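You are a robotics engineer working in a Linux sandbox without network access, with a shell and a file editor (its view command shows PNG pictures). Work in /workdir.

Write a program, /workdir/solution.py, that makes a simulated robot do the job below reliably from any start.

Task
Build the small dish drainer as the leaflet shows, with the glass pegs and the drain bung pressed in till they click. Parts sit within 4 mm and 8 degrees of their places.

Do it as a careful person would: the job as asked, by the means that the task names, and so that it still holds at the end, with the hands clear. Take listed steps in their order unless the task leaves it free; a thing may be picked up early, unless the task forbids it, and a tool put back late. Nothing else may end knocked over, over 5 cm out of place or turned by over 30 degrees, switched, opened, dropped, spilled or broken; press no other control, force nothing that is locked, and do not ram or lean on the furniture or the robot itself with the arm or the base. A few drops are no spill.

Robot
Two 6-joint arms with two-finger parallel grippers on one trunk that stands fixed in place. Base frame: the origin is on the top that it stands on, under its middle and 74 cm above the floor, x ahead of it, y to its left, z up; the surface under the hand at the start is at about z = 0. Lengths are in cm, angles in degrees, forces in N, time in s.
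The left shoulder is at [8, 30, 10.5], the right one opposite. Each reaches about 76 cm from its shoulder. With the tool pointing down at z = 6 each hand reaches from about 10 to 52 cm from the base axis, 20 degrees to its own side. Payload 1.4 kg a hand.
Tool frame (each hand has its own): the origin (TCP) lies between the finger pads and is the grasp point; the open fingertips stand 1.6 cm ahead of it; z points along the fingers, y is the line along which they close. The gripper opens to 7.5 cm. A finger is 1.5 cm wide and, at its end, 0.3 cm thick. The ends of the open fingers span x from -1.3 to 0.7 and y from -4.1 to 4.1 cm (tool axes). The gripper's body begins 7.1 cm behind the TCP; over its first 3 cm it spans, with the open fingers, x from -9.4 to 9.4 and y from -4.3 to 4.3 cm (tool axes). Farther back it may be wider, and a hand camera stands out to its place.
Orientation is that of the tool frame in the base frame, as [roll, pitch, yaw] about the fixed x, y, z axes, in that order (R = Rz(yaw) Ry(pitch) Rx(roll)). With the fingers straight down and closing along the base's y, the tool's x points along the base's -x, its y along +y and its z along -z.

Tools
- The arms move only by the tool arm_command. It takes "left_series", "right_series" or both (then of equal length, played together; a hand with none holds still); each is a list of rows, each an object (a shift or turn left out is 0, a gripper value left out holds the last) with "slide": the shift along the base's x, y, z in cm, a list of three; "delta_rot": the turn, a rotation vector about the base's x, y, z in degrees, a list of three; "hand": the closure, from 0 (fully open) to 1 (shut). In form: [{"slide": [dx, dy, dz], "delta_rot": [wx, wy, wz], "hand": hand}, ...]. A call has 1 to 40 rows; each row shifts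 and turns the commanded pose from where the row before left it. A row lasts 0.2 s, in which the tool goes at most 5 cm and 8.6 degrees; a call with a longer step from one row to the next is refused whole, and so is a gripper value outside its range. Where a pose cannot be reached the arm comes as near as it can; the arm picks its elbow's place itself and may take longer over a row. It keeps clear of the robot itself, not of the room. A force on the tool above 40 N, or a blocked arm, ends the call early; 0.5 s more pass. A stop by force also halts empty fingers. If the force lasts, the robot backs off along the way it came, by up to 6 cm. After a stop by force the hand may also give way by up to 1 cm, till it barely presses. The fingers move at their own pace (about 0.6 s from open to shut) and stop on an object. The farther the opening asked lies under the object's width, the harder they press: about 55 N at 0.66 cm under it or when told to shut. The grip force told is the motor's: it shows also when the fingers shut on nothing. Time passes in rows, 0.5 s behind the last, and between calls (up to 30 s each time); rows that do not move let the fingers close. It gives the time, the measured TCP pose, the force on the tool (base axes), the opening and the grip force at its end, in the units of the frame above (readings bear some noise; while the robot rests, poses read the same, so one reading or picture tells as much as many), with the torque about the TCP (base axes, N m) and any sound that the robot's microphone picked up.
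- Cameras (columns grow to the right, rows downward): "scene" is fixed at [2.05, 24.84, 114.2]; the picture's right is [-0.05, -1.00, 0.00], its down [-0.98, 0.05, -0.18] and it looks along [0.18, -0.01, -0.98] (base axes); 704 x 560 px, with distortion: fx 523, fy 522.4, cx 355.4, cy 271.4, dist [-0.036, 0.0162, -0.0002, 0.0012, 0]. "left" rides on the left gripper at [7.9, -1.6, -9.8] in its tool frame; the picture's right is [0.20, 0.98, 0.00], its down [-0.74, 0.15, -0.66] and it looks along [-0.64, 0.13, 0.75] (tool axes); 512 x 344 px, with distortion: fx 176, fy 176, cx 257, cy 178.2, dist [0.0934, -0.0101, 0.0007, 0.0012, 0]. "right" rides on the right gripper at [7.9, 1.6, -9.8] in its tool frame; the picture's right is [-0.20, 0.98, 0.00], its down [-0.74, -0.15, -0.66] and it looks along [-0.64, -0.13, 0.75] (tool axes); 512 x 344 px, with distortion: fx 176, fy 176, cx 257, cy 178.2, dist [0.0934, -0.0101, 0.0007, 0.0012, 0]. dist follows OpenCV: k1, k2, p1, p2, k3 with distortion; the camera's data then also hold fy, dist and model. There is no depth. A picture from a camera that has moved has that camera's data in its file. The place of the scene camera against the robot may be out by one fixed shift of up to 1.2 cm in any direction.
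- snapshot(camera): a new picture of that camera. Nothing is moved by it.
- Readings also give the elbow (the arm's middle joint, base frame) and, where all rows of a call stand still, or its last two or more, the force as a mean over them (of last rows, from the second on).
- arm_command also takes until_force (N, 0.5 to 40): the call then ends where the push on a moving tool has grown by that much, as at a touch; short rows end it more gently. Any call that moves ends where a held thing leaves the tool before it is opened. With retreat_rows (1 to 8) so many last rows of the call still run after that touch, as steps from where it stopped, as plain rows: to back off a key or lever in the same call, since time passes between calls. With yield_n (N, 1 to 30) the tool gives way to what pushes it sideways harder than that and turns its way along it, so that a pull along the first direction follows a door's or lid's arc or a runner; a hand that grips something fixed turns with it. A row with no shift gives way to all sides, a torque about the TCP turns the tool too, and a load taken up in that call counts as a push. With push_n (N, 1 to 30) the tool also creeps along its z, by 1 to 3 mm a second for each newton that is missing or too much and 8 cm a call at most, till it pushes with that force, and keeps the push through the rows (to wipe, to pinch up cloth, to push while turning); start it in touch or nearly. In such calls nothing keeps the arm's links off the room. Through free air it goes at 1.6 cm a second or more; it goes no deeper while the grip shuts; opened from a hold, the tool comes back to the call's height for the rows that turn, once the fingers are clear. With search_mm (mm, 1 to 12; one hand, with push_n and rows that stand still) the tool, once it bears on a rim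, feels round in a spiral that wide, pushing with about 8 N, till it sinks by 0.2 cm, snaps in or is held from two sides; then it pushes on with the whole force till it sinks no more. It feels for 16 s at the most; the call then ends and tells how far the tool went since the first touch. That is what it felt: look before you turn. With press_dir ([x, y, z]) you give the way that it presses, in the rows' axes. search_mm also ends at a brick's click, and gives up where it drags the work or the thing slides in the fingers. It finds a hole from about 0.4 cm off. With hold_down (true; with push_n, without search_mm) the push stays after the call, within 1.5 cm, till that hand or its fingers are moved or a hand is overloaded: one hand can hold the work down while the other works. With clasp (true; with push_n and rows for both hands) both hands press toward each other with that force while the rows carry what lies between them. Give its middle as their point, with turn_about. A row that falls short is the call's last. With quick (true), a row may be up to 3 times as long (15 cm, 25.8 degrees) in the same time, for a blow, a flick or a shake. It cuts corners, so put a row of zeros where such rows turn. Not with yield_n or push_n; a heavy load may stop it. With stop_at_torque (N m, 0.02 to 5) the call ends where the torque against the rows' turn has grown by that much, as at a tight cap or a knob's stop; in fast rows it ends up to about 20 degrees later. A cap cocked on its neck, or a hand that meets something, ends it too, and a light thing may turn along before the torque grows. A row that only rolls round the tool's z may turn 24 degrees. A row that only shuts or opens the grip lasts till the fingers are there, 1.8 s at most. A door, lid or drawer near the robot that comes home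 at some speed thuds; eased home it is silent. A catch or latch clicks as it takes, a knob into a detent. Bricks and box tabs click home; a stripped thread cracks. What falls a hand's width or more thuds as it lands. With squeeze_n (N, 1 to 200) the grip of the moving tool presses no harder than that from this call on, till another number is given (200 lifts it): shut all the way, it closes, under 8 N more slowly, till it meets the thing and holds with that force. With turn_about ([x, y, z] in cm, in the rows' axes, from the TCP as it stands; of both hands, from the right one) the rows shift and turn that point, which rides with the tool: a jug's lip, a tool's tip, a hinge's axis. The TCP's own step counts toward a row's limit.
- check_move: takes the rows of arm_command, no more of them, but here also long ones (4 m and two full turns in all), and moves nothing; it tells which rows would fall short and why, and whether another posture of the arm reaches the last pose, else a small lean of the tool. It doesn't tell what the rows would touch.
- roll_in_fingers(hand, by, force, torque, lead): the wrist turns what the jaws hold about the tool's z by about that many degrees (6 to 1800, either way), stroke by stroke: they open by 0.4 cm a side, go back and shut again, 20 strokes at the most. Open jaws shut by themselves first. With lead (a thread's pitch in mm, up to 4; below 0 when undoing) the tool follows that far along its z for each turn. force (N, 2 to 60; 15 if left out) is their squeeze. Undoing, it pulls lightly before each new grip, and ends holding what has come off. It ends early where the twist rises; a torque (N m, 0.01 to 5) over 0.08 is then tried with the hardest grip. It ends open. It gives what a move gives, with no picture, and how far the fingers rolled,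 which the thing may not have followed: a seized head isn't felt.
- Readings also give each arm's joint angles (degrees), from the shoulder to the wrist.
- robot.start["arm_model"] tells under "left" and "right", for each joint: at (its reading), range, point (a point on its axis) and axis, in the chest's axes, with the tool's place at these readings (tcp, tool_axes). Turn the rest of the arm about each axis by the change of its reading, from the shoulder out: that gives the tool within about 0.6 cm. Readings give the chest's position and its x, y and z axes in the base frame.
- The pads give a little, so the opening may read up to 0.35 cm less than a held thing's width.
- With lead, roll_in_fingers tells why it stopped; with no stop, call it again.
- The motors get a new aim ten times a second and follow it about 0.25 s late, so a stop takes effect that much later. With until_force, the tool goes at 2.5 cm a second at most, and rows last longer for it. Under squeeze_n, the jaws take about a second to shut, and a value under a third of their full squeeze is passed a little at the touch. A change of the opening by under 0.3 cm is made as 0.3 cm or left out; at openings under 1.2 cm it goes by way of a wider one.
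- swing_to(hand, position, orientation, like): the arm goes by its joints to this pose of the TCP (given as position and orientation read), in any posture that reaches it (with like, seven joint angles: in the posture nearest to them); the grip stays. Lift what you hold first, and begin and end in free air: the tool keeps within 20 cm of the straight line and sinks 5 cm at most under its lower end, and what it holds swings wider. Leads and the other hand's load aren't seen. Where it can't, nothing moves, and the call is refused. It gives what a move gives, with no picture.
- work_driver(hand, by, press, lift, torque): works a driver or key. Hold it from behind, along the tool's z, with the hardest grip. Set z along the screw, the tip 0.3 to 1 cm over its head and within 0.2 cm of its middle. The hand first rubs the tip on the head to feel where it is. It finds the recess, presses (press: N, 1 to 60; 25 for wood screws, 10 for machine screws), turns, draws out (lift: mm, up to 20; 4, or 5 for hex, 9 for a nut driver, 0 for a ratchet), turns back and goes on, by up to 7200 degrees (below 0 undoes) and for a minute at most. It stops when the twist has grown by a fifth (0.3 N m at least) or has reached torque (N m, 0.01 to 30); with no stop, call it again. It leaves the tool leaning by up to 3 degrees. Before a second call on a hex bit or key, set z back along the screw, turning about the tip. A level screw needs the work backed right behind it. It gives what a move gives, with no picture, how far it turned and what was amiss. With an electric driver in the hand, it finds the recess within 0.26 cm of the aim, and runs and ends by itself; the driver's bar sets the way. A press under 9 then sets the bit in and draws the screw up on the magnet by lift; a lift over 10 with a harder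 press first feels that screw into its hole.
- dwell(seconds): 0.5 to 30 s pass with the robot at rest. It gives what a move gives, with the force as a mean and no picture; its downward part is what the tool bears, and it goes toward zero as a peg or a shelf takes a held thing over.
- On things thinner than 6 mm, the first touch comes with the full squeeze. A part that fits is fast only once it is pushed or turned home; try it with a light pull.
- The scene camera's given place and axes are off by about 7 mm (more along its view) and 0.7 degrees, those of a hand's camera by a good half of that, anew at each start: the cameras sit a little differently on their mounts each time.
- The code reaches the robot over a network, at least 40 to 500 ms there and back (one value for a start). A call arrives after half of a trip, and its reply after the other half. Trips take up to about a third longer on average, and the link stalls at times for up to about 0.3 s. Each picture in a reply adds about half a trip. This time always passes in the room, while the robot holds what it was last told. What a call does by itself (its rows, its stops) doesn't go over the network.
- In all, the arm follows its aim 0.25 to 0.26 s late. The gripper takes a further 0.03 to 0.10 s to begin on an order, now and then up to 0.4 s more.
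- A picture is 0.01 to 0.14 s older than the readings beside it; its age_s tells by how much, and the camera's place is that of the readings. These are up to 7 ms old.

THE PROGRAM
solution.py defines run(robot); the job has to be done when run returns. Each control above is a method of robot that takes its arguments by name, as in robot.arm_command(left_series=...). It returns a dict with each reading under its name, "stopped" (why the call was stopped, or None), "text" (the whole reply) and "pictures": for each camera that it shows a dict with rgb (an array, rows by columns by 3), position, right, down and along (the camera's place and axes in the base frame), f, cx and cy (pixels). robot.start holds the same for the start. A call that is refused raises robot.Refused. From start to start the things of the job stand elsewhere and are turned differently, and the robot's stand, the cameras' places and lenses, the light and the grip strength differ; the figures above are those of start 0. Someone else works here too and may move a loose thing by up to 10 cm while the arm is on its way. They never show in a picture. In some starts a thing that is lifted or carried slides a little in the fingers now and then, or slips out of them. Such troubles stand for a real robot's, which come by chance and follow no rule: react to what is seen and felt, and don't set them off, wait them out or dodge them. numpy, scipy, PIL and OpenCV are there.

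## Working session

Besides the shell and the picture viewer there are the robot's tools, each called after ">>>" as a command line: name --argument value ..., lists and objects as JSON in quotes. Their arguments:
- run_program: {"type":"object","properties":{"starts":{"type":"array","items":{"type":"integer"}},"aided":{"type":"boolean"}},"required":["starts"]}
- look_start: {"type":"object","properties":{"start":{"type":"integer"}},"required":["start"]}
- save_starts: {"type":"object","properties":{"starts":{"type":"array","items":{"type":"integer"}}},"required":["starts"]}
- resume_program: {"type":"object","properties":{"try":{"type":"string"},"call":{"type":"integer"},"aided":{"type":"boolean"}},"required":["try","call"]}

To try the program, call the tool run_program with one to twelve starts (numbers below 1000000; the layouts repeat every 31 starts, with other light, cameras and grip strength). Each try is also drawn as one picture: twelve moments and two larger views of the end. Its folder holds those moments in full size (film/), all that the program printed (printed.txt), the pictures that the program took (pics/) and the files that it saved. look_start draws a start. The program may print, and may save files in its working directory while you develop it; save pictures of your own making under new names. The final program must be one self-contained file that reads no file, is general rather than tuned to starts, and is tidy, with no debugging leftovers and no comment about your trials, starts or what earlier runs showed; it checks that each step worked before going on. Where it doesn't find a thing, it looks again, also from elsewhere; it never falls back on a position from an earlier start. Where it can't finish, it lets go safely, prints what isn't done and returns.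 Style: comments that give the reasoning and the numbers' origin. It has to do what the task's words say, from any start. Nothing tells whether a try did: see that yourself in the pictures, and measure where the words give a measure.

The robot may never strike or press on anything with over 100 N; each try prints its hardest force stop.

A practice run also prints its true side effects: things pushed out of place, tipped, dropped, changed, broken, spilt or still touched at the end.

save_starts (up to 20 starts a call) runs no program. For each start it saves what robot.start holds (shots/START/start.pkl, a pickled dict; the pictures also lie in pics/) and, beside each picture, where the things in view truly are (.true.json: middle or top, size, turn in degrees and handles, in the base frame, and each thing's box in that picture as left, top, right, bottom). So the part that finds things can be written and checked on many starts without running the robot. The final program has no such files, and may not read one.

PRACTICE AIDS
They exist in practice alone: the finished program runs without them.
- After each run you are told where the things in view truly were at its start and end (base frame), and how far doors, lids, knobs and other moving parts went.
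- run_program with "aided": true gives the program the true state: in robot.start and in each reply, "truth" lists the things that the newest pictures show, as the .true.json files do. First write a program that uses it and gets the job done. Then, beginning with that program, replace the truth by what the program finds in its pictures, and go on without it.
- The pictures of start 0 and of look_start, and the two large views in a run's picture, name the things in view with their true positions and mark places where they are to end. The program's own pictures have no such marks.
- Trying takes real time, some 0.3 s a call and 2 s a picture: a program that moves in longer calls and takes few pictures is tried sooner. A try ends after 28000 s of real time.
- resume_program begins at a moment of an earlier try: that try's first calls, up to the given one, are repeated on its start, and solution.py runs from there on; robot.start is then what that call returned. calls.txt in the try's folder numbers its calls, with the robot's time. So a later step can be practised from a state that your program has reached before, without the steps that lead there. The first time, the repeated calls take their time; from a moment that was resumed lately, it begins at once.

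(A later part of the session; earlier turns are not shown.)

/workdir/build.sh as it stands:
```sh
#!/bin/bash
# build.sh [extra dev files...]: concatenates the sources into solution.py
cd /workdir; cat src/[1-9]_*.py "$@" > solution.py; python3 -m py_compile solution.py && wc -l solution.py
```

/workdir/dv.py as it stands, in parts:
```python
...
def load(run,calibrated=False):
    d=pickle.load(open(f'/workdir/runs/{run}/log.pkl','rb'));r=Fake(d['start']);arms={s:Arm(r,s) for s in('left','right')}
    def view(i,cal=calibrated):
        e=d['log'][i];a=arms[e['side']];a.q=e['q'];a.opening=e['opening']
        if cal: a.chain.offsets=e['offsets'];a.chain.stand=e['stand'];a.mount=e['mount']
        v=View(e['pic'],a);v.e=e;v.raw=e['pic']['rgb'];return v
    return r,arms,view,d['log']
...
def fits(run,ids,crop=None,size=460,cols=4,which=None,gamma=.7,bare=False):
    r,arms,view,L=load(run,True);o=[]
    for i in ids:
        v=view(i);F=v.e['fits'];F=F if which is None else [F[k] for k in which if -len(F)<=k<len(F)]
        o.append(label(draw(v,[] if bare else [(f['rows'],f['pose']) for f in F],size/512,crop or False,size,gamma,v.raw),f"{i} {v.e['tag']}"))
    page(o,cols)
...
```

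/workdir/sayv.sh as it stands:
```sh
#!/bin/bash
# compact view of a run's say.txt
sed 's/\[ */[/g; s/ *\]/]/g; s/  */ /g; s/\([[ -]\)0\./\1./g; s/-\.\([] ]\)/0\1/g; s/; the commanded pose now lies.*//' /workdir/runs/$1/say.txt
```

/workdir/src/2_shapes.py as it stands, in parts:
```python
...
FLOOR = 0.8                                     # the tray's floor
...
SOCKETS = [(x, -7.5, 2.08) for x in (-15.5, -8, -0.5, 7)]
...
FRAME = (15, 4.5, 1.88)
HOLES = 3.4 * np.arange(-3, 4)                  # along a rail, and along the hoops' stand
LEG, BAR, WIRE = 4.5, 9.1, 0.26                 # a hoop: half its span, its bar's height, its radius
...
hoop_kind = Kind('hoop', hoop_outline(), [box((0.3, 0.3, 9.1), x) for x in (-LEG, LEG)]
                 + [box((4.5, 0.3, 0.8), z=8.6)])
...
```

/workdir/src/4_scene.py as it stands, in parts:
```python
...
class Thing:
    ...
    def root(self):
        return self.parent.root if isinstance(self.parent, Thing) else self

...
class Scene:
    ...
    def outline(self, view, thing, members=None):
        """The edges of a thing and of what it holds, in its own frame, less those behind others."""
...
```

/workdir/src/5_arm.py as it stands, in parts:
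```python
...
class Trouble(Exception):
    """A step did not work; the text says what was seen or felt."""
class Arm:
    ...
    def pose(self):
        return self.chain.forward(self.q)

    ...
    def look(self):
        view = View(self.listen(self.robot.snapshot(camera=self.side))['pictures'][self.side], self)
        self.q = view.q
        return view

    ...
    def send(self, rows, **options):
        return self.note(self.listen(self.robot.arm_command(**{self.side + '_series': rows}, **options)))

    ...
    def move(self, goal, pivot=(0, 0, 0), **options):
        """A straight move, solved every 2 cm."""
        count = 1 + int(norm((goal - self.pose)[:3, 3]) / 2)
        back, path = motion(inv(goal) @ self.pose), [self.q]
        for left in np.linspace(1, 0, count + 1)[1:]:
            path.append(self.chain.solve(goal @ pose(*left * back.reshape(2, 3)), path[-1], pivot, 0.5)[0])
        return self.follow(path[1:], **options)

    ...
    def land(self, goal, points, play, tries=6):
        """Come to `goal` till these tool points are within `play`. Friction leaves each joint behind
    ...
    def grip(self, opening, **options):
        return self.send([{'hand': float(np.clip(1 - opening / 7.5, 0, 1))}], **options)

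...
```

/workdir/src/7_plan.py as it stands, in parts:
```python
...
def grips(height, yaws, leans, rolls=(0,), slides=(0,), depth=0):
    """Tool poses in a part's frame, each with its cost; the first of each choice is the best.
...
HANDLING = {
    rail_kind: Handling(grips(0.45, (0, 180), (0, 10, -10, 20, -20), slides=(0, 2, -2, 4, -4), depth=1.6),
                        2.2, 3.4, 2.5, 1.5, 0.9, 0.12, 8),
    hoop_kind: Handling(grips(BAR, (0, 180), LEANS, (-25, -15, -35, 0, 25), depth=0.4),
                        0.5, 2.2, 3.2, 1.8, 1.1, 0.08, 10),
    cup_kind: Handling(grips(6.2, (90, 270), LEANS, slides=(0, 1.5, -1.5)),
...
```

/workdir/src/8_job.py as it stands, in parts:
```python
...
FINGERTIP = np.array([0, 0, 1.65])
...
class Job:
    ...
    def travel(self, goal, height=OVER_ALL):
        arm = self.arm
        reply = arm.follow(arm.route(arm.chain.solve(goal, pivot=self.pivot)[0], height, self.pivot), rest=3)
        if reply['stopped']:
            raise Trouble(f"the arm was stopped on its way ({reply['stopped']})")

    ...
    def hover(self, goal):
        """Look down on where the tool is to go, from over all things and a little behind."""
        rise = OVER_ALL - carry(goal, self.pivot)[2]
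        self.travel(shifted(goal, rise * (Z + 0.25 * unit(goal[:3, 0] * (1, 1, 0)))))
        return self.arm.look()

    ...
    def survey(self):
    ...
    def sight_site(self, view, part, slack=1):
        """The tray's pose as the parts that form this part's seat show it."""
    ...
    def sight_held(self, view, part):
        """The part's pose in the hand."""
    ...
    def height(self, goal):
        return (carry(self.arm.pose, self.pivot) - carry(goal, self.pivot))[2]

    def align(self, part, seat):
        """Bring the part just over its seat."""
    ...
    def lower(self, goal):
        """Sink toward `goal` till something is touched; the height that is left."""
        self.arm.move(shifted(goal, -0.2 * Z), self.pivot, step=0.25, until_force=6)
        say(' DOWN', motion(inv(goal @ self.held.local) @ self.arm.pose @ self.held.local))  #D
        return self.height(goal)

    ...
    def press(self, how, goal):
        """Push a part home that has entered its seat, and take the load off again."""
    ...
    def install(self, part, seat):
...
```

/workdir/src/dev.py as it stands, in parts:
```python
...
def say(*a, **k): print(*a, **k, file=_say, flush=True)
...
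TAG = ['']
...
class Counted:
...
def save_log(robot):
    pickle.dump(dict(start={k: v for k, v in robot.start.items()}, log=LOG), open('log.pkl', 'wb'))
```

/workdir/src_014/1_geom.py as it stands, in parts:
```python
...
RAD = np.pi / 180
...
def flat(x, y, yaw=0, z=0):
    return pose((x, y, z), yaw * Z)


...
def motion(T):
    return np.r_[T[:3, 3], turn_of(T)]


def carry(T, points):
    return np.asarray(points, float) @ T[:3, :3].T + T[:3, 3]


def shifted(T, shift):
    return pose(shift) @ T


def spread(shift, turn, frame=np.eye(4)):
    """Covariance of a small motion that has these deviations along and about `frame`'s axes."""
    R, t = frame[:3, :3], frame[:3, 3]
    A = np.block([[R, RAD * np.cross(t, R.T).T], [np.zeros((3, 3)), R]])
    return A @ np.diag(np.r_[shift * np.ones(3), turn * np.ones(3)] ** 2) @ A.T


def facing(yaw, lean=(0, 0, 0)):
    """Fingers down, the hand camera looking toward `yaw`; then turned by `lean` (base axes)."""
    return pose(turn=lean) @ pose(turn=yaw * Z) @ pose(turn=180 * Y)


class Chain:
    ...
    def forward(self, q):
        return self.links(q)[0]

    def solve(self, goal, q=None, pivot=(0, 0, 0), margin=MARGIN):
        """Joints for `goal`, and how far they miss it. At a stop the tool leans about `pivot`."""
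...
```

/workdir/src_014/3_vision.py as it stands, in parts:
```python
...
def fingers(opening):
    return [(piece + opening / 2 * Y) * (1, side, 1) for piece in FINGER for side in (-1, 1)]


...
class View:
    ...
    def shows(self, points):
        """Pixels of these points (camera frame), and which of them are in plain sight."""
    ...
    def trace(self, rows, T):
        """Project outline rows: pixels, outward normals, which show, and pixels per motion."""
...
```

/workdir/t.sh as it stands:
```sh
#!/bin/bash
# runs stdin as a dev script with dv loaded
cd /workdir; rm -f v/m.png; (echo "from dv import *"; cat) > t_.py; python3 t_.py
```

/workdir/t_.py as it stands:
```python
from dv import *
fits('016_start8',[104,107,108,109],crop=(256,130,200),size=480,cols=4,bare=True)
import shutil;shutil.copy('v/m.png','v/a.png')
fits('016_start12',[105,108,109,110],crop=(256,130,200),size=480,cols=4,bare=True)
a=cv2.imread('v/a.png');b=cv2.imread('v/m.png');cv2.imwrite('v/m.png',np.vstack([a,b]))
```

```bash
cd /workdir && ./sayv.sh 016_start16 | awk '/== cup 0/,0' | cut -c1-250 | head -36;  ./sayv.sh 016_start16 | head -2; ./sayv.sh 016_start3 | awk '/== hoop 0 96/,/== hoop 1/' | cut -c1-250
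```

```text
== cup 0 299
 >300 t591 l p [20.13 -18.76 14.66] z [.76 -.07 -.65] F [-.1 -.8 .5] op 2.18 ['left hand out of reach, approached as far as the arm can: row 15 (row 15: the arm would meet the other arm; short by .6 cm and 1.0 degrees)']
 v95 cup .86 125 [-.21 -.14 .01 -.22 .09 .08] v96 cup .77 130 [.04 -.23 -.06 -.31 .18 .09] L0.70 L0.24 L0.13
 v97 cup .40 118 [-.44 .2 .05 -.07 .31 -1.67]
TROUBLE the cup is not at its place
== cup 1 312
 SEARCH cup
 >315 t620 l p [18.55 -17.52 15.35] z [.68 -.11 -.72] F [.4 5.2 -2.3] op 7.25 ['left hand out of reach, approached as far as the arm can: row 13 (row 13: the arm would meet the other arm; short by 1.0 cm and 6.0 degrees)']
 v99 cup .89 136 [-.19 .18 -.05 -.02 -.1 -.46] >318 t622 l p [20.57 -20.32 14.93] z [.78 -.1 -.62] F [.3 1.1 .6] op 7.25 ['left hand out of reach, approached as far as the arm can: row 3 (row 3: the arm would meet the other arm; short by 1.7 cm and 2
 v100 cup .84 124 [.11 -.09 -.08 -.3 .05 .22] L0.66 L0.44 L0.10 >323 t632 l p [20.57 -20.19 7.51] z [.77 .01 -.64] F [. -.6 1.] op 7.25 {'until_force': 14} ['left hand out of reach, approached as far as the arm can: row 8 (row 8: the arm would meet t

 v101 cup .39 132 [-.18 -.01 .02 -.12 .15 -.17]
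TROUBLE the cup is not at its place
== cup 2 327
 SEARCH cup
 >330 t646 l p [18.49 -17.7 15.43] z [.68 -.12 -.72] F [.3 4.4 -2.] op 7.34 ['left hand out of reach, approached as far as the arm can: row 13 (row 13: the arm would meet the other arm; short by 1.0 cm and 6.0 degrees)']
 v103 cup .92 132 [-.26 .22 -.03 -.08 -.22 -.51] >333 t648 l p [20. -19.5 14.79] z [.75 -.1 -.65] F [.3 -.5 1.3] op 7.34 ['left hand out of reach, approached as far as the arm can: row 2 (row 2: the arm would meet the other arm; short by .7 cm and 3.
 v104 cup .81 126 [.09 -.22 -.04 -.35 .07 .44] >335 t649 l p [20.07 -19.53 14.71] z [.76 -.1 -.65] F [.6 -1.5 .7] op 7.34 ['left hand out of reach, approached as far as the arm can: row 1 (row 1: the arm would meet the other arm; short by .9 cm and 2
 L0.84 >336 t650 l p [20.07 -19.53 14.7] z [.76 -.1 -.65] F [.3 -1.9 1.5] op 7.34 ['left hand out of reach, approached as far as the arm can: row 1 (row 1: the arm would meet the other arm; short by .8 cm and 2.0 degrees)']
 L0.84 >337 t651 l p [20.07 -19.53 14.7] z [.76 -.1 -.65] F [-.2 -2. 1.1] op 7.34 ['left hand out of reach, approached as far as the arm can: row 1 (row 1: the arm would meet the other arm; short by .9 cm and 2.0 degrees)']
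 L0.84 >338 t652 l p [20.07 -19.53 14.7] z [.76 -.1 -.65] F [.5 -1.9 .2] op 7.34 {'until_force': 14} ['left hand out of reach, approached as far as the arm can: row 1 (row 1: the arm would meet the other arm; short by .4 cm and .0 degrees)']

TROUBLE the fingers shut to .0 cm on the cup
== cup 3 341
 >342 t657 l p [20.13 -19.8 15.25] z [.76 -.11 -.64] F [-.2 3.9 -1.2] op 7.27 ['left hand out of reach, approached as far as the arm can: row 1 (row 1: the arm would meet the other arm; short by 1.8 cm and 3.0 degrees)']
 v105 cup .81 124 [.03 -.07 -.07 -.19 .03 -.05] v106 cup .78 139 [.01 -.23 .05 -.16 .22 .09] >347 t661 l p [20.51 -20.46 12.08] z [.78 -.05 -.62] F [.2 2.1 .1] op 7.27 ['left hand out of reach, approached as far as the arm can: row 2 (row 2: the arm 
 L0.49 >348 t661 l p [20.52 -20.43 12.11] z [.78 -.05 -.62] F [-.2 1.4 -.1] op 7.27 ['left hand out of reach, approached as far as the arm can: row 1 (row 1: the arm would meet the other arm; short by .4 cm and 1.0 degrees)']
 L0.46 >349 t662 l p [20.51 -20.43 12.11] z [.78 -.05 -.62] F [-.2 1.4 1.] op 7.27 ['left hand out of reach, approached as far as the arm can: row 1 (row 1: the arm would meet the other arm; short by .3 cm and 1.0 degrees)']
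 L0.47
 v107 cup .53 127 [-.09 .06 .01 -.13 -.08 -2.88]
TROUBLE the cup is not at its place
cal left [.94 .98 .99 .98 .99 .99 1. .98 1. .97 .97] [.02 .93 -.67 1.47 .34 1.95] [. 0 -.36 .18 -1.05 -.51 -.48 -.1]
rail (array([48.6 , 22.81]), 90); rail (array([46.7 , -6.86]), 92); hoop stand (array([33.88, 38.63]), 8); cup (array([22.1, -19.7]), 92); peg stand (array([38.42, -19.38]), 1); divider stand (array([32.28, -32.46]), 91); bung (array([17.08, -30.26]), 0); 
== hoop 0 96
 v31 hoop stand .78 538 [.1 -.41 -.13 -.41 .05 .16] v32 hoop stand .72 469 [-.02 -.2 -.05 -.49 .04 -.04] L0.38 L0.11
 v33 hoop stand .72 438 [-.14 -.19 -.01 -.33 .22 -.11] shut .48 [-.21 -.12 .01 -.02 .02 -.17] axis [-.15 .53 -.83] x [-.24 -.84 -.49] [-42.19 38.71 60.8 64.67 120.56 32.64]
 held .82 72 [-.02 .06 .03 .61 .16 -.39] slid .89 [.11 .14 .06 .88 2.04 -.08]0.48 [-2.9 -3.4 -2.6]
 v35 base .99 284 [.24 .09 .1 .44 .09 -.28] site 1.00 245 [0 0 . .01 . .] held .69 72 [.01 .01 . .22 .1 -.53] slid .83 [.32 .14 .31 .38 1.84 -.13]
 v36 base .99 235 [-.16 .31 .08 .47 .16 .17] site 1.00 194 [-.01 -.01 .01 .01 .01 .] held .60 72 [.04 -.02 .01 .12 -.13 -.38] slid .69 [.68 .21 .1 1.31 -2.37 -.08] off [.16 .16 3.71 .07 -.65 -2.]
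 L0.24 L0.11 v37 base .99 234 [-.2 .19 .1 .31 .04 .22] site .99 193 [0 0 . .01 . .01] held .71 72 [-.07 .07 .04 .56 .23 -.03] slid .82 [-.27 .08 -.19 1.13 .89 -.34] off [-.13 .14 2.58 .27 .63 -.15]
 L0.08 L0.10 L0.14 L0.01 >120 t246 l p [33.11 50.11 11.54] z [.51 .23 -.83] F [-.4 -.8 -2.2] op .48 {'until_force': 6} stopped in row 6 (left hand): the force on the tool changed by as much as was asked 
 DOWN [-.34 -.2 1.27 -.53 .51 -.09]
 AGAIN
 v38 base 1.00 226 [-.06 .14 .13 .47 .07 .1] site 1.00 187 [. 0 0 .01 .01 .] held .57 72 [.03 .06 .01 .51 -.1 -.38] slid .63 [.78 .39 .19 2.3 -1.89 -.19] off [-.26 -.22 3.24 -.48 -.05 -.52]
 L0.33 L0.15 v39 base 1.00 239 [-.09 .17 .08 .31 .03 .08] site 1.00 198 [0 0 . . 0 .] held .57 72 [-.01 .01 . .21 .12 -.48] slid .73 [-.65 .08 -.58 1.53 2.19 -.88] off [.09 .09 2.43 -.4 .23 -.5]
 L0.19 L0.06 >128 t260 l p [33.31 50.3 11.7] z [.52 .23 -.82] F [-2.2 -1.3 -1.5] op .48 {'until_force': 6} stopped in row 7 (left hand): the force on the tool changed by as much as was asked 
 DOWN [-.52 -.41 1.42 -.92 .71 -.42]
 >129 t275 l p [33.65 51.53 10.96] z [.59 .24 -.77] F [-.7 -1.7 2.] op .48 {'push_n': 8, 'press_dir': [0, 0, -1], 'search_mm': 4} stopped in row 8 (left hand): it sank and bears again, or is held from two sides ['the left tool went since the first to
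 >130 t277 l p [33.79 51.54 10.84] z [.59 .24 -.77] F [-3.1 -2.8 8.8] op .48 {'push_n': 10, 'press_dir': [0, 0, -1]} 
 >131 t279 l p [33.83 51.56 10.88] z [.6 .24 -.77] F [.1 -.5 6.6] op .48 {'push_n': 1, 'press_dir': [0, 0, -1]} 
 >132 t281 l p [33.86 51.6 10.76] z [.6 .24 -.76] F [-6.7 -5. 10.5] op .48 {'push_n': 12, 'press_dir': [0, 0, -1]} 
 >133 t284 l p [33.84 51.6 10.84] z [.59 .24 -.77] F [.5 -1. 4.9] op .48 {'push_n': 1, 'press_dir': [0, 0, -1]} 
 AGAIN
 v40 base .25 216 [-.09 .16 .2 .33 -.12 .07]
TROUBLE the base is not at its place
== hoop 1 136
```

```bash
cd /workdir && ./t.sh <<'E'
r,arms,view,L=load('016_start7',True)
v=view(40);arm=arms['left']
print('min outward lean (deg) for TCP at r,z')
for z in (8,10,11,12,13,14):
    row=[]
    for rr in (12,16,20,25,30,34,38,42,46,50,55):
        for lean in range(0,70,2):
            T=shifted(facing(0,(0,-lean,0)),(8+rr,30,z))
            if arm.told.solve(T)[1]<.05: break
        row.append(lean)
    print(z,row)
# information on the hoop tips for several grips
rows=hoop_kind.outline.rows
v.opening=.48
v.blinds=[ConvexHull(carry(inv(arm.mount),p)).equations for p in fingers(.48)]
for lean,roll,depth,slide in [(-10,-25,.4,0),(-10,-12,.4,0),(-10,-6,.4,0),(-10,0,.4,0),(-10,12,.4,0),(0,0,.4,0),(0,-10,.4,0),(0,-10,-1,0),(0,-10,-1,-1),(0,-10,-1,1),(-10,-10,-1,0),(10,-10,.4,0),(0,10,.4,0)]:
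    g=grips(BAR,(0,),(lean,),(roll,),(slide,),depth)[0][1]
    T=inv(arm.mount)@inv(g)
    at,n,seen,J=v.trace(rows,T)
    W=J[seen].T@J[seen]/.7**2
    C=inv(W+inv(spread((.4,.05,.4),(4,4,.3),g@pose((0,0,depth)))))
    out=[]
    for x in (-4.5,4.5):
        A=np.c_[np.eye(3),-RAD*np.cross(np.eye(3),[x,0,0])*-1]
        out.append(np.sqrt(np.diag(A@C@A.T)))
    tips=v.shows(carry(T,[(-4.5,0,0),(4.5,0,0)]))
    with np.printoptions(precision=3): print(lean,roll,depth,slide,seen.sum(),out,tips[1],tips[0].round().ravel())
E
```

```text
min outward lean (deg) for TCP at r,z
8 [0, 0, 0, 0, 0, 0, 0, 4, 10, 18, 30]
10 [0, 0, 0, 0, 0, 0, 0, 6, 12, 20, 32]
11 [0, 0, 0, 0, 0, 0, 2, 8, 14, 22, 32]
12 [0, 0, 0, 0, 0, 0, 4, 8, 16, 24, 34]
13 [0, 0, 0, 0, 0, 0, 6, 10, 16, 24, 34]
14 [0, 0, 0, 0, 0, 2, 6, 12, 18, 26, 36]
-10 -25 0.4 0 80 [array([0.034, 0.021, 0.076]), array([0.034, 0.032, 0.063])] [ True  True] [223.  37. 220. 134.]
-10 -12 0.4 0 76 [array([0.041, 0.021, 0.097]), array([0.041, 0.027, 0.087])] [ True  True] [249.  42. 237. 134.]
-10 -6 0.4 0 70 [array([0.046, 0.022, 0.106]), array([0.046, 0.024, 0.101])] [ True  True] [261.  44. 245. 135.]
-10 0 0.4 0 64 [array([0.051, 0.024, 0.113]), array([0.051, 0.019, 0.123])] [ True  True] [272.  47. 252. 136.]
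-10 12 0.4 0 62 [array([0.062, 0.026, 0.118]), array([0.062, 0.014, 0.19 ])] [ True  True] [295.  54. 267. 140.]
0 0 0.4 0 53 [array([0.046, 0.042, 0.199]), array([0.046, 0.027, 0.182])] [ True False] [267.  67. 250. 150.]
0 -10 0.4 0 72 [array([0.036, 0.023, 0.109]), array([0.036, 0.034, 0.106])] [ True  True] [250.  63. 237. 149.]
0 -10 -1 0 68 [array([0.034, 0.024, 0.099]), array([0.034, 0.031, 0.094])] [ True  True] [250.  66. 236. 155.]
0 -10 -1 -1 74 [array([0.026, 0.021, 0.089]), array([0.026, 0.029, 0.086])] [ True  True] [252.  51. 237. 148.]
0 -10 -1 1 62 [array([0.045, 0.026, 0.108]), array([0.045, 0.031, 0.104])] [ True  True] [248.  80. 235. 162.]
-10 -10 -1 0 72 [array([0.038, 0.02 , 0.089]), array([0.038, 0.023, 0.077])] [ True  True] [253.  45. 239. 140.]
10 -10 0.4 0 65 [array([0.024, 0.027, 0.115]), array([0.024, 0.04 , 0.119])] [ True  True] [248.  82. 235. 162.]
0 10 0.4 0 52 [array([0.052, 0.048, 0.229]), array([0.052, 0.018, 0.232])] [ True False] [284.  72. 262. 153.]
```

```bash
cd /workdir && ./t.sh <<'E'
fits('016_start7',[37,39,77,79,81,83,91,93],crop=(256,90,170),size=480,cols=4,which=[-1])
E
```

```text
(no output)
```

View /workdir/v/m.png

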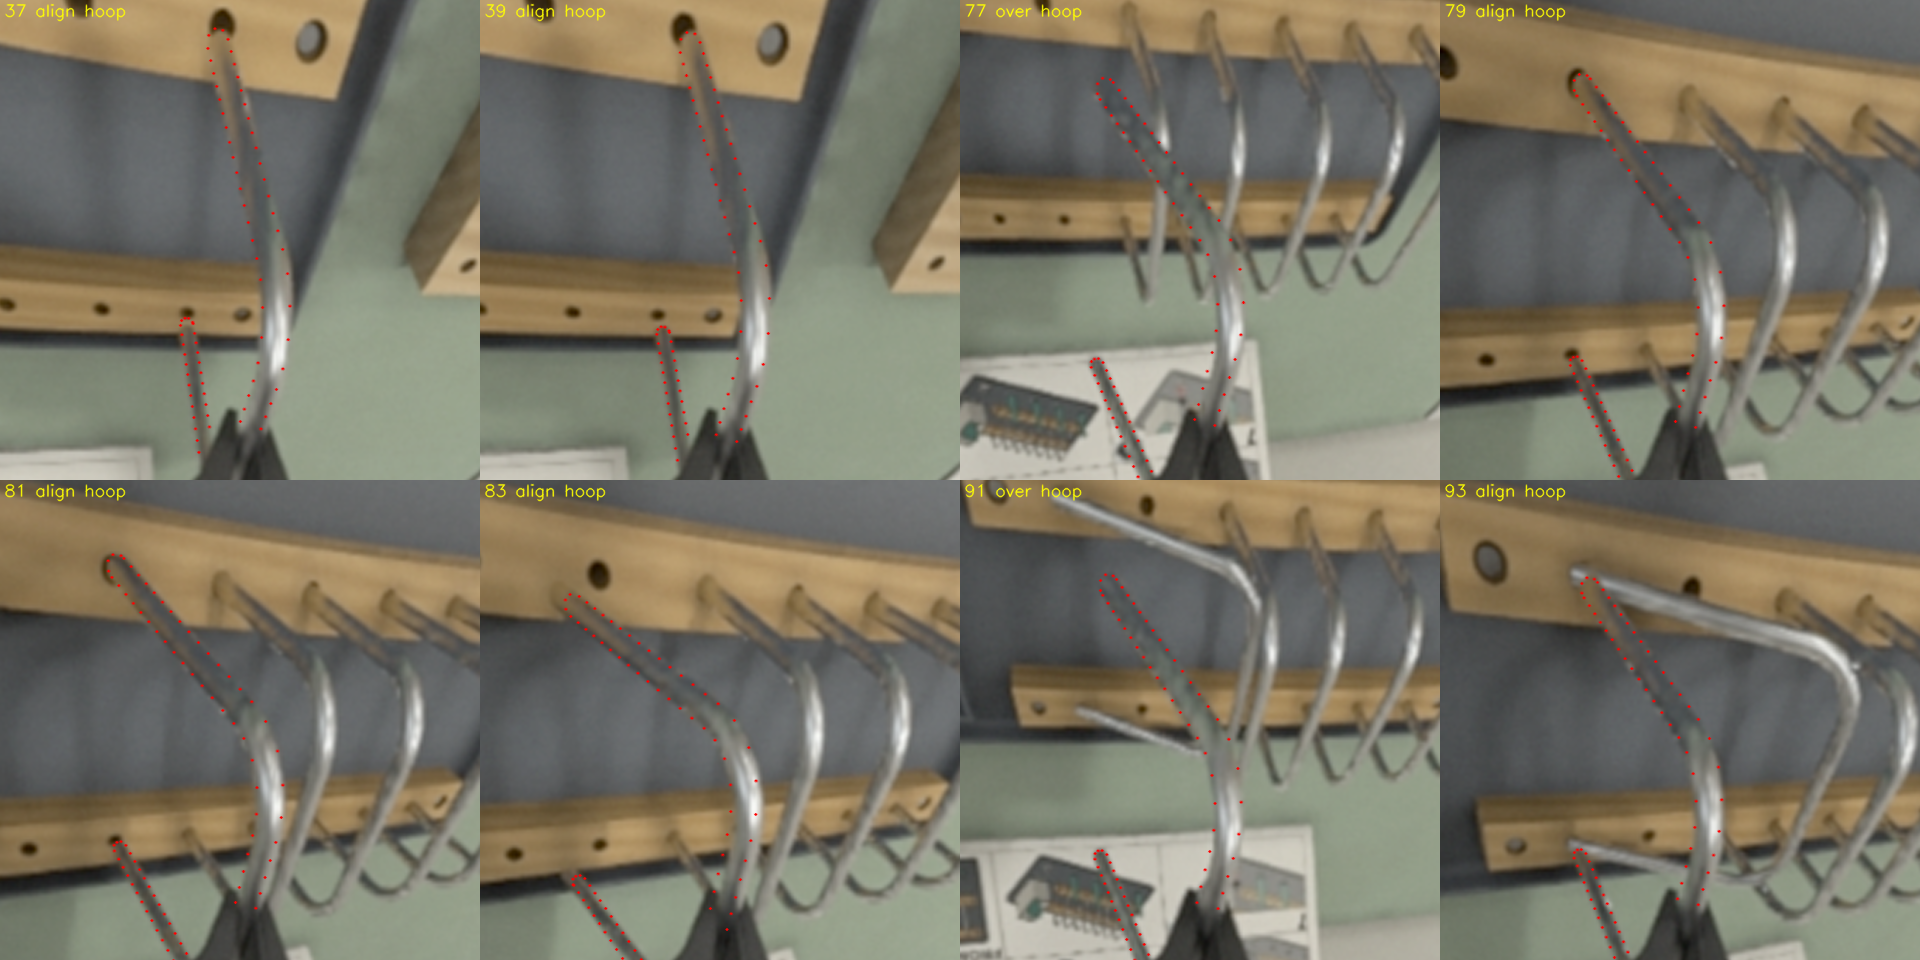

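```bash
cd /workdir && cat > ex5.py <<'E'

DATA = []
class Ex(Job):
    count = 0
    def insert(self, part, seat):
        arm, how = self.arm, HANDLING[part.kind]
        rng = np.random.default_rng(len(DATA))
        TAG[0] = f'over {part.kind.name}'
        view = self.hover(self.tray.pose @ seat @ inv(part.local))
        self.sight_site(view, part, 3); self.sight_held(view, part); say()
        self.travel(shifted(self.tray.pose @ seat, (how.entry + 2) * Z) @ inv(part.local))
        TAG[0] = f'align {part.kind.name}'
        def gauge():
            view = arm.look()
            place, local = self.sight_site(view, part) @ seat, self.sight_held(view, part)
            say()
            return place, local, view.n
        def off(): return motion(inv(place) @ arm.pose @ local)
        place, local, n = gauge()
        feet = carry(part.local, part.kind.feet)
        entry = {'divider': 7.55, 'hoop': 1.7, 'cup': 1.2}.get(part.kind.name, how.entry)
        arm.land(shifted(place @ inv(local), (how.entry + 0.6) * Z), feet, 0.15, tries=2)
        place, local, n = gauge()
        for k in range(3):
            goal = place @ inv(local)
            arm.land(shifted(goal, (how.entry + 1.0) * Z), feet, 0.1, tries=2)
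            a = off(); q0 = arm.q
            T = arm.pose
            arm.move(shifted(T, -0.6 * Z), self.pivot, step=0.125, until_force=4)
            DATA.append(dict(kind=part.kind.name, free=True, pre=a, post=off(), q0=q0, q1=arm.q, force=arm.force, part=len(self.seated)))
        for k in range({'rail': 12, 'hoop': 12, 'cup': 10, 'divider': 16, 'peg': 8}[part.kind.name]):
            d = rng.normal(0, 0.07, 2) * (k > 1)
            goal = place @ pose((*d, 0)) @ inv(local)
            arm.land(shifted(goal, (entry + 0.35) * Z), feet, 0.2, tries=3)
            a, f0, T = off(), arm.force, arm.pose
            reply = arm.move(shifted(T, -1.3 * Z), self.pivot, step=0.125, until_force=4)
            b = off()
            DATA.append(dict(kind=part.kind.name, free=False, aim=d, pre=a, post=b, f0=f0, force=arm.force, stopped=reply['stopped'], view=n, part=len(self.seated), axis=arm.pose[:3, 2], local=local, place=place, q=arm.q))
            say('PECK', a, b, arm.force)
            if arm.opening < 0.1: raise Trouble('lost')
            arm.move(shifted(arm.pose, (entry + 0.9 - b[2]) * Z), self.pivot, step=0.5)
            if k % 3 == 2:
                arm.land(shifted(place @ inv(local), (how.entry + 0.5) * Z), feet, 0.2, tries=2)
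                place, local, n = gauge()
        for attempt in range(10):
            goal = self.align(part, seat)
            arm.heard = []
            if self.lower(goal) < (0.7 if part.kind is divider_kind else 0.3) and (not how.clicks or self.press(how, goal)):
                return
            arm.move(shifted(arm.pose, (how.entry + 1.5 - self.height(goal)) * Z), self.pivot, step=0.5)
        raise Trouble('no')

    def stiffness(self):
        arm = self.arm
        arm.grip(0)
        spot = carry(self.tray.pose, (-5, 4.5, FLOOR))
        for heading, lean in ((0, (0, 0, 0)), (0, (0, -25, 0)), (0, (25, 0, 0)), (60, (-20, -15, 0))):
            T = shifted(facing(heading, lean), spot + 1 * Z) @ pose(-FINGERTIP)
            self.travel(T, 6)
            def rec(reply, d): DATA.append(dict(kind='K', lean=lean, d=d, q=arm.q, force=arm.force, torque=np.array(reply[arm.side + '_torque']), told=arm.told.forward(arm.q)))
            rec(arm.send([{}] * 3), 0)
            for k in range(8):
                r = arm.send([{'slide': [0, 0, -0.2]}] * 2 + [{}] * 4)
                rec(r, -0.4)
                if abs(arm.force).max() > 22 or r['stopped']: break
            arm.send([{'slide': [0, 0, 0.6]}] * 8)

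    def build(self):
        self.survey()
        self.stiffness()
        def pick(parts, way):
            return max((part for part in parts if part not in self.seated),
                       key=lambda part: -99 if part.root.local is None else part.pose[:3, 3] @ way)
        for y in (9, 0):
            self.install(pick(self.rails, Y), flat(-4.5, y, 0, FLOOR))
        for x, (lean, roll, depth) in zip(HOLES[::2], [(0, -10, .4), (0, -10, -.8), (0, -5, .4), (0, -10, .4)]):
            HANDLING[hoop_kind].grips = grips(BAR, (0, 180), (0, -5, -10, 5, -15, -20, -30), (roll,), depth=depth)
            self.install(pick(self.hoops, X), flat(x - 4.5, 4.5, 90, FLOOR))
        HANDLING[cup_kind].grips = grips(6.2, (90, 270), (0, -5, -10, 5, -15, -20, -30))
        HANDLING[divider_kind].grips = grips(8.7, (0, 180), (0, -5, -10, 5, -15, -20, -30, -40), depth=0.8)
        self.install(self.cup, flat(*FRAME[:2], 0, FLOOR))
        self.install(self.divider, flat(*FRAME[:2], 0, FLOOR + 0.4))
        self.install(pick(self.pegs, -X), flat(*SOCKETS[0][:2], 0, FLOOR))

def run(robot):
    robot = Counted(robot)
    job = Ex(robot)
    try:
        job.build()
    except Trouble as trouble:
        print(trouble)
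    finally:
        save_log(robot); pickle.dump(DATA, open('data.pkl', 'wb'))
E
./build.sh src/dev.py ex5.py
```

```text
1526 solution.py
```

>>> run_program --starts '[0,2,3,7,12,30]' --aided true

```text
start 0: the program ran to its end; ended at 504 s after 246 calls; force stops 0; side effects: none; picture: runs/017_start0/film.png
truly, at the start (base frame, cm): drainer base middle [27.6, 30.6, 1.2], turned -89.0 degrees; drainer rail middle [44.0, 48.0, 0.9], turned -90.0 degrees; drainer rail middle [44.0, 17.0, 0.9], turned -90.0 degrees; plate hoop middle [18.6, 64.1, 5.1], turned 10.0 degrees; plate hoop middle [21.9, 64.6, 5.1], turned 10.0 degrees; plate hoop middle [25.3, 65.2, 5.1], turned 10.0 degrees; plate hoop middle [28.6, 65.8, 5.1], turned 10.0 degrees; plate hoop middle [32.0, 66.4, 5.1], turned 10.0 degrees; plate hoop middle [35.3, 67.0, 5.1], turned 10.0 degrees; plate hoop middle [38.7, 67.6, 5.1], turned 10.0 degrees; cutlery cup middle [23.1, 4.7, 4.3], turned -87.0 degrees; cup divider middle [24.5, -6.0, 5.7], turned -69.0 degrees; glass peg middle [33.7, 6.1, 5.6], turned -96.0 degrees; glass peg middle [39.3, 5.5, 5.6], turned -96.0 degrees; glass peg middle [33.2, 0.5, 5.6], turned -96.0 degrees; glass peg middle [38.8, 0.0, 5.6], turned -96.0 degrees
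truly, at the end (base frame, cm): drainer base middle [27.6, 30.6, 1.2], turned -89.0 degrees; drainer rail middle [36.5, 35.1, 1.7], turned -89.0 degrees; drainer rail middle [27.5, 35.0, 1.7], turned 91.0 degrees; plate hoop middle [18.6, 64.1, 5.1], turned 10.0 degrees; plate hoop middle [21.9, 64.6, 5.1], turned 10.0 degrees; plate hoop middle [25.3, 65.2, 5.1], turned 10.0 degrees; plate hoop middle [28.6, 65.8, 5.1], turned 10.0 degrees; plate hoop middle [32.0, 66.4, 5.1], turned 10.0 degrees; plate hoop middle [35.3, 67.0, 5.1], turned 10.0 degrees; plate hoop middle [38.7, 67.6, 5.1], turned 10.0 degrees; cutlery cup middle [23.1, 4.7, 4.3], turned -87.0 degrees; cup divider middle [24.5, -6.0, 5.7], turned -69.0 degrees; glass peg middle [33.7, 6.1, 5.6], turned -96.0 degrees; glass peg middle [39.3, 5.5, 5.6], turned -96.0 degrees; glass peg middle [33.2, 0.5, 5.6], turned -96.0 degrees; glass peg middle [38.8, 0.0, 5.6], turned -96.0 degrees
hoop: no grip on the hoop can be reached
hoop: no grip on the hoop can be reached
hoop: no grip on the hoop can be reached
hoop: no grip on the hoop can be reached
the hoop could not be put in

start 2: the program ran to its end; ended at 2036 s after 1042 calls; force stops 0; side effects: none; picture: runs/017_start2/film.png
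truly, at the start (base frame, cm): drainer base middle [25.9, 31.5, 1.2], turned -91.0 degrees; drainer rail middle [41.9, 51.9, 0.9], turned -90.0 degrees; drainer rail middle [41.7, 19.3, 0.9], turned -91.0 degrees; plate hoop middle [8.6, 62.4, 5.1], turned 3.0 degrees; plate hoop middle [12.0, 62.5, 5.1], turned 3.0 degrees; plate hoop middle [15.4, 62.7, 5.1], turned 3.0 degrees; plate hoop middle [18.8, 62.8, 5.1], turned 3.0 degrees; plate hoop middle [22.2, 63.0, 5.1], turned 3.0 degrees; plate hoop middle [25.6, 63.1, 5.1], turned 3.0 degrees; plate hoop middle [29.0, 63.3, 5.1], turned 3.0 degrees; cutlery cup middle [18.0, 5.0, 4.3], turned -91.0 degrees; cup divider middle [27.0, -7.7, 5.7], turned -74.0 degrees; glass peg middle [31.1, 5.7, 5.6], turned -92.0 degrees; glass peg middle [36.7, 5.5, 5.6], turned -92.0 degrees; glass peg middle [30.9, 0.1, 5.6], turned -92.0 degrees; glass peg middle [36.5, -0.1, 5.6], turned -92.0 degrees
truly, at the end (base frame, cm): drainer base middle [25.9, 31.5, 1.2], turned -91.0 degrees; drainer rail middle [35.0, 35.8, 1.7], turned -91.0 degrees; drainer rail middle [26.0, 35.9, 1.7], turned 89.0 degrees; plate hoop middle [8.6, 62.4, 5.1], turned 3.0 degrees; plate hoop middle [12.0, 62.6, 5.1], turned 3.0 degrees; plate hoop middle [15.4, 62.7, 5.1], turned 3.0 degrees; plate hoop middle [30.3, 25.6, 5.5], turned -91.0 degrees; plate hoop middle [30.4, 32.5, 5.5], turned -91.0 degrees; plate hoop middle [30.5, 39.3, 5.5], turned -91.0 degrees; plate hoop middle [30.6, 46.1, 5.5], turned -91.0 degrees; cutlery cup middle [30.3, 16.5, 5.1], turned -91.0 degrees; cup divider middle [30.3, 16.6, 6.5], turned -91.0 degrees; glass peg middle [31.2, 5.4, 5.6], turned -90.0 degrees; glass peg middle [36.8, 5.5, 5.6],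 turned -89.0 degrees; glass peg middle [18.6, 47.1, 6.1], turned 11.0 degrees; glass peg middle [36.8, -0.1, 5.6], turned -89.0 degrees

start 3: the program ran to its end; ended at 2933 s after 1550 calls; force stops 0; side effects: dd divider is still touched; picture: runs/017_start3/film.png
truly, at the start (base frame, cm): drainer base middle [28.4, 35.4, 1.2], turned -90.0 degrees; drainer rail middle [46.3, 54.5, 0.9], turned -88.0 degrees; drainer rail middle [49.0, 22.0, 0.9], turned -90.0 degrees; plate hoop middle [15.9, 68.4, 5.1], turned -7.0 degrees; plate hoop middle [19.3, 68.0, 5.1], turned -7.0 degrees; plate hoop middle [22.7, 67.6, 5.1], turned -7.0 degrees; plate hoop middle [26.0, 67.2, 5.1], turned -7.0 degrees; plate hoop middle [29.4, 66.8, 5.1], turned -7.0 degrees; plate hoop middle [32.8, 66.3, 5.1], turned -7.0 degrees; plate hoop middle [36.2, 65.9, 5.1], turned -7.0 degrees; cutlery cup middle [24.8, 9.9, 4.3], turned -94.0 degrees; cup divider middle [28.5, 0.6, 5.7], turned -77.0 degrees; glass peg middle [36.7, 11.3, 5.6], turned -87.0 degrees; glass peg middle [42.2, 11.6, 5.6], turned -87.0 degrees; glass peg middle [36.9, 5.7, 5.6], turned -87.0 degrees; glass peg middle [42.5, 6.0, 5.6], turned -87.0 degrees
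truly, at the end (base frame, cm): drainer base middle [28.4, 35.4, 1.2], turned -90.0 degrees; drainer rail middle [37.4, 39.9, 1.7], turned -90.0 degrees; drainer rail middle [28.4, 39.9, 1.7], turned 90.0 degrees; plate hoop middle [15.9, 68.4, 5.1], turned -7.0 degrees; plate hoop middle [19.3, 68.0, 5.1], turned -7.0 degrees; plate hoop middle [22.7, 67.6, 5.1], turned -7.0 degrees; plate hoop middle [32.8, 29.7, 5.5], turned -90.0 degrees; plate hoop middle [32.9, 36.5, 5.5], turned -90.0 degrees; plate hoop middle [32.9, 44.8, 2.9], turned 101.0 degrees; plate hoop middle [32.9, 50.1, 5.5], turned -90.0 degrees; cutlery cup middle [32.9, 20.5, 5.1], turned -90.0 degrees; cup divider middle [32.0, 20.4, 19.2], turned -89.0 degrees; glass peg middle [36.7, 11.3, 5.6], turned -87.0 degrees; glass peg middle [42.2, 11.6, 5.6], turned -87.0 degrees; glass peg middle [36.9, 5.7, 5.6], turned -87.0 degrees; glass peg middle [42.5, 6.0, 5.6], turned -87.0 degrees
hoop: no
divider: no
divider: no
divider: no
divider: no
the divider could not be put in

start 7: the program ran to its end; ended at 2059 s after 1003 calls; force stops 0; side effects: none; picture: runs/017_start7/film.png
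truly, at the start (base frame, cm): drainer base middle [25.3, 31.8, 1.2], turned -91.0 degrees; drainer rail middle [43.7, 49.7, 0.9], turned -89.0 degrees; drainer rail middle [44.0, 17.0, 0.9], turned -90.0 degrees; plate hoop middle [11.2, 62.4, 5.1], turned -1.0 degrees; plate hoop middle [14.6, 62.4, 5.1], turned -1.0 degrees; plate hoop middle [18.0, 62.3, 5.1], turned -1.0 degrees; plate hoop middle [21.4, 62.3, 5.1], turned -1.0 degrees; plate hoop middle [24.8, 62.2, 5.1], turned -1.0 degrees; plate hoop middle [28.2, 62.1, 5.1], turned -1.0 degrees; plate hoop middle [31.6, 62.1, 5.1], turned -1.0 degrees; cutlery cup middle [21.1, 4.9, 4.3], turned -99.0 degrees; cup divider middle [31.0, -6.7, 5.7], turned -98.0 degrees; glass peg middle [33.8, 7.7, 5.6], turned -106.0 degrees; glass peg middle [39.2, 6.1, 5.6], turned -106.0 degrees; glass peg middle [32.3, 2.3, 5.6], turned -106.0 degrees; glass peg middle [37.6, 0.8, 5.6], turned -106.0 degrees
truly, at the end (base frame, cm): drainer base middle [25.3, 31.8, 1.2], turned -91.0 degrees; drainer rail middle [34.3, 36.2, 1.7], turned -91.0 degrees; drainer rail middle [25.3, 36.4, 1.7], turned 89.0 degrees; plate hoop middle [11.2, 62.4, 5.1], turned -1.0 degrees; plate hoop middle [14.6, 62.4, 5.1], turned -1.0 degrees; plate hoop middle [18.0, 62.3, 5.1], turned -1.0 degrees; plate hoop middle [29.4, 24.6, 2.9], turned -81.0 degrees; plate hoop middle [29.8, 32.9, 5.5], turned -92.0 degrees; plate hoop middle [29.9, 39.9, 5.5], turned -91.0 degrees; plate hoop middle [30.0, 46.5, 5.5], turned -91.0 degrees; cutlery cup middle [29.5, 16.8, 5.1], turned -91.0 degrees; cup divider middle [29.5, 16.9, 6.5], turned -91.0 degrees; glass peg middle [33.9, 7.5, 5.6], turned -104.0 degrees; glass peg middle [39.4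, 6.1, 5.6], turned -104.0 degrees; glass peg middle [18.0, 47.5, 6.1], turned -10.0 degrees; glass peg middle [38.0, 0.7, 5.6], turned -104.0 degrees

start 12: the program ran to its end; ended at 525 s after 251 calls; force stops 0; side effects: none; picture: runs/017_start12/film.png
truly, at the start (base frame, cm): drainer base middle [26.8, 27.1, 1.2], turned -95.0 degrees; drainer rail middle [44.8, 45.1, 0.9], turned -90.0 degrees; drainer rail middle [44.0, 12.0, 0.9], turned -90.0 degrees; plate hoop middle [19.3, 60.7, 5.1], turned -3.0 degrees; plate hoop middle [22.7, 60.6, 5.1], turned -3.0 degrees; plate hoop middle [26.0, 60.4, 5.1], turned -3.0 degrees; plate hoop middle [29.4, 60.3, 5.1], turned -3.0 degrees; plate hoop middle [32.8, 60.1, 5.1], turned -3.0 degrees; plate hoop middle [36.2, 59.9, 5.1], turned -3.0 degrees; plate hoop middle [39.6, 59.8, 5.1], turned -3.0 degrees; cutlery cup middle [17.8, 1.2, 4.3], turned -90.0 degrees; cup divider middle [24.8, -6.7, 5.7], turned -86.0 degrees; glass peg middle [31.4, -3.1, 5.6], turned -59.0 degrees; glass peg middle [36.2, -0.2, 5.6], turned -59.0 degrees; glass peg middle [34.3, -7.9, 5.6], turned -59.0 degrees; glass peg middle [39.0, -5.0, 5.6], turned -59.0 degrees
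truly, at the end (base frame, cm): drainer base middle [26.8, 27.1, 1.2], turned -95.0 degrees; drainer rail middle [36.1, 30.7, 1.7], turned -95.0 degrees; drainer rail middle [29.7, 31.5, 1.9], turned 84.0 degrees; plate hoop middle [19.3, 60.7, 5.1], turned -3.0 degrees; plate hoop middle [22.7, 60.6, 5.1], turned -3.0 degrees; plate hoop middle [26.0, 60.4, 5.1], turned -3.0 degrees; plate hoop middle [29.4, 60.3, 5.1], turned -3.0 degrees; plate hoop middle [32.8, 60.1, 5.1], turned -3.0 degrees; plate hoop middle [36.2, 59.9, 5.1], turned -3.0 degrees; plate hoop middle [39.6, 59.8, 5.1], turned -3.0 degrees; cutlery cup middle [17.8, 1.2, 4.3], turned -90.0 degrees; cup divider middle [24.8, -6.7, 5.7], turned -86.0 degrees; glass peg middle [31.4, -3.1, 5.6], turned -59.0 degrees; glass peg middle [36.2, -0.2, 5.6], turned -59.0 degrees; glass peg middle [34.3, -7.9, 5.6], turned -59.0 degrees; glass peg middle [39.0, -5.0, 5.6], turned -59.0 degrees
rail: lost
rail: lost
rail: lost
rail: lost
the rail could not be put in

start 30: the program ran to its end; ended at 2279 s after 998 calls; force stops 0; side effects: none; picture: runs/017_start30/film.png
truly, at the start (base frame, cm): drainer base middle [28.2, 32.1, 1.2], turned -91.0 degrees; drainer rail middle [44.0, 48.0, 0.9], turned -90.0 degrees; drainer rail middle [44.0, 16.5, 0.9], turned -89.0 degrees; plate hoop middle [12.0, 60.3, 5.1], turned 14.0 degrees; plate hoop middle [15.3, 61.1, 5.1], turned 14.0 degrees; plate hoop middle [18.6, 61.9, 5.1], turned 14.0 degrees; plate hoop middle [21.9, 62.7, 5.1], turned 14.0 degrees; plate hoop middle [25.2, 63.6, 5.1], turned 14.0 degrees; plate hoop middle [28.5, 64.4, 5.1], turned 14.0 degrees; plate hoop middle [31.8, 65.2, 5.1], turned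 14.0 degrees; cutlery cup middle [18.1, 6.5, 4.3], turned -98.0 degrees; cup divider middle [24.3, -7.4, 5.7], turned -86.0 degrees; glass peg middle [32.0, 3.8, 5.6], turned -93.0 degrees; glass peg middle [31.7, -1.8, 5.6], turned -93.0 degrees; glass peg middle [37.3, -2.1, 5.6], turned -93.0 degrees; drain bung middle [4.6, 9.0, 1.3], turned -68.0 degrees
truly, at the end (base frame, cm): drainer base middle [28.2, 32.1, 1.2], turned -91.0 degrees; drainer rail middle [37.3, 36.5, 1.7], turned -91.0 degrees; drainer rail middle [28.3, 36.7, 1.7], turned 89.0 degrees; plate hoop middle [12.0, 60.3, 5.1], turned 14.0 degrees; plate hoop middle [15.3, 61.1, 5.1], turned 14.0 degrees; plate hoop middle [18.6, 61.9, 5.1], turned 14.0 degrees; plate hoop middle [32.6, 26.4, 5.5], turned -91.0 degrees; plate hoop middle [32.7, 33.2, 5.5], turned -91.0 degrees; plate hoop middle [32.9, 40.0, 5.5], turned -91.0 degrees; plate hoop middle [33.0, 46.7, 5.5], turned -92.0 degrees; cutlery cup middle [32.3, 17.0, 5.1], turned -91.0 degrees; cup divider middle [34.9, 6.4, 2.7], turned 10.0 degrees; glass peg middle [31.6, 3.7, 5.6], turned -93.0 degrees; glass peg middle [37.9, 3.3, 5.6], turned -90.0 degrees; glass peg middle [31.7, -1.8, 5.6], turned -93.0 degrees; glass peg middle [37.3, -2.1, 5.6], turned -93.0 degrees
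divider: no
divider: lost
divider: lost
divider: lost
the divider could not be put in
```

```bash
cd /workdir; for s in 2 3 7 12 30; do echo $s; grep -n "left the tool" runs/017_start$s/say.txt | cut -c1-220; done; ./t.sh <<'E'
D={s:pickle.load(open(f'runs/017_start{s}/data.pkl','rb')) for s in (0,2,3,7,12,30)}
for kind in ('rail','hoop','cup','divider','peg'):
    A=np.array([d['post']-d['pre'] for s in D for d in D[s] if d['kind']==kind and d['free']])
    print(kind,len(A),'drift mean',A.mean(0),'sd',A.std(0))
for s in (2,7):
  for d in D[s]:
    if d['kind'] in('hoop','rail') and d['free'] and d['part']<3: print(d['kind'],d['pre'],d['post']-d['pre'],d['q1']-d['q0'])
E
```

```text
2
3
7
12
58: >185 t378 l p [28.38 36.36  5.69] z [-0.01  0.01 -1.  ] F [-0.6 -1.2  0.8] op 0.0  stopped in row 6 (left hand): the held thing left the tool 
30
347: >958 t2183 l p [32.75 17.54 18.44] z [-0.01 -0.33 -0.95] F [ 2.7 -0.6  1.7] op 0.0  stopped in row 8 (left hand): the held thing left the tool 
rail 45 drift mean [-0.    0.02 -0.57  0.01 -0.02 -0.04] sd [0.07 0.05 0.06 0.09 0.16 0.08]
hoop 51 drift mean [ 0.    0.   -0.59 -0.   -0.   -0.04] sd [0.06 0.05 0.07 0.05 0.14 0.1 ]
cup 12 drift mean [-0.01  0.   -0.6   0.02 -0.02  0.01] sd [0.04 0.06 0.09 0.06 0.04 0.05]
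divider 30 drift mean [ 0.04  0.12 -0.66  0.43 -0.13 -0.02] sd [0.07 0.16 0.08 0.31 0.1  0.1 ]
peg 6 drift mean [-0.07 -0.1  -0.58 -0.1   0.17  0.01] sd [0.06 0.06 0.05 0.09 0.09 0.06]
rail [ 0.08  0.07  2.44 -0.26  0.23  0.27] [-0.03 -0.02 -0.67 -0.11  0.09 -0.09] [-0.02  0.4   1.14 -1.61 -0.12 -0.12]
rail [-0.17 -0.11  2.59 -0.24  0.11  0.06] [ 0.11  0.05 -0.64  0.09  0.01  0.1 ] [-0.24  0.44  1.   -1.35  0.03 -0.13]
rail [ 0.01 -0.02  2.47  0.16 -0.05 -0.14] [-0.04  0.01 -0.54  0.1   0.   -0.  ] [ 0.08  0.38  0.84 -1.12  0.03  0.08]
rail [-0.03 -0.05  2.49  0.03  0.01  0.08] [-0.12  0.09 -0.61  0.1   0.1   0.1 ] [-0.14  0.59  0.95 -1.68  0.04 -0.05]
rail [-0.07  0.08  2.49 -0.08  0.11 -0.03] [ 0.02  0.05 -0.62  0.    0.   -0.1 ] [ 0.1   0.52  1.04 -1.57 -0.    0.  ]
rail [ 0.03 -0.1   2.39 -0.08  0.11 -0.02] [-0.02  0.13 -0.59  0.09  0.11 -0.1 ] [ 0.14  0.58  0.91 -1.62  0.05  0.04]
hoop [ 0.02  0.04  2.97  0.   -0.12  0.02] [-0.04  0.08 -0.7  -0.01 -0.01  0.  ] [-0.21 -0.02  1.61 -1.6  -0.07 -0.2 ]
hoop [ 0.06 -0.04  2.78 -0.09 -0.02 -0.11] [ 0.15  0.01 -0.52  0.1  -0.2  -0.17] [ 0.11 -0.03  1.25 -1.44 -0.04 -0.06]
hoop [ 0.03 -0.08  2.76 -0.19 -0.03 -0.14] [ 0.04  0.03 -0.6   0.   -0.1   0.  ] [-0.06 -0.02  1.39 -1.46 -0.07 -0.04]
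rail [ 0.04 -0.15  2.56 -0.4  -0.15  0.01] [ 0.05 -0.05 -0.56  0.1   0.2   0.  ] [-0.16  0.64  0.62 -1.1  -0.15 -0.16]
rail [ 0.    0.05  2.52 -0.1   0.04 -0.08] [-0.06 -0.03 -0.54  0.   -0.   -0.1 ] [ 0.13  0.37  0.86 -1.22 -0.    0.03]
rail [ 0.04 -0.    2.42  0.   -0.06  0.02] [ 0.01 -0.01 -0.58  0.09 -0.   -0.1 ] [ 0.01  0.49  0.81 -1.21  0.04 -0.09]
rail [ 0.04 -0.07  2.53  0.06  0.01  0.26] [-0.02  0.   -0.64  0.   -0.1  -0.1 ] [-0.12  0.52  1.13 -1.61 -0.09 -0.22]
rail [ 0.03  0.04  2.61  0.07  0.52 -0.34] [-0.04  0.05 -0.62  0.   -0.    0.1 ] [-0.06  0.54  1.05 -1.59 -0.    0.03]
rail [0.04 0.04 2.49 0.06 0.22 0.05] [-0.09  0.07 -0.61  0.    0.1   0.  ] [-0.06  0.59  0.96 -1.6   0.09 -0.06]
hoop [ 0.06 -0.03  2.75  0.18 -0.16 -0.05] [-0.03  0.1  -0.51  0.08 -0.11  0.02] [-0.2  -0.12  1.29 -1.31 -0.04 -0.18]
hoop [ 0.03 -0.07  2.78 -0.29  0.17  0.03] [ 0.02 -0.03 -0.6   0.1  -0.01 -0.08] [ 0.15 -0.09  1.46 -1.43  0.09  0.04]
hoop [-0.03 -0.    2.84 -0.01  0.05  0.1 ] [ 0.09  0.04 -0.64  0.09 -0.11 -0.07] [ 0.03  0.01  1.47 -1.62  0.01 -0.05]
```

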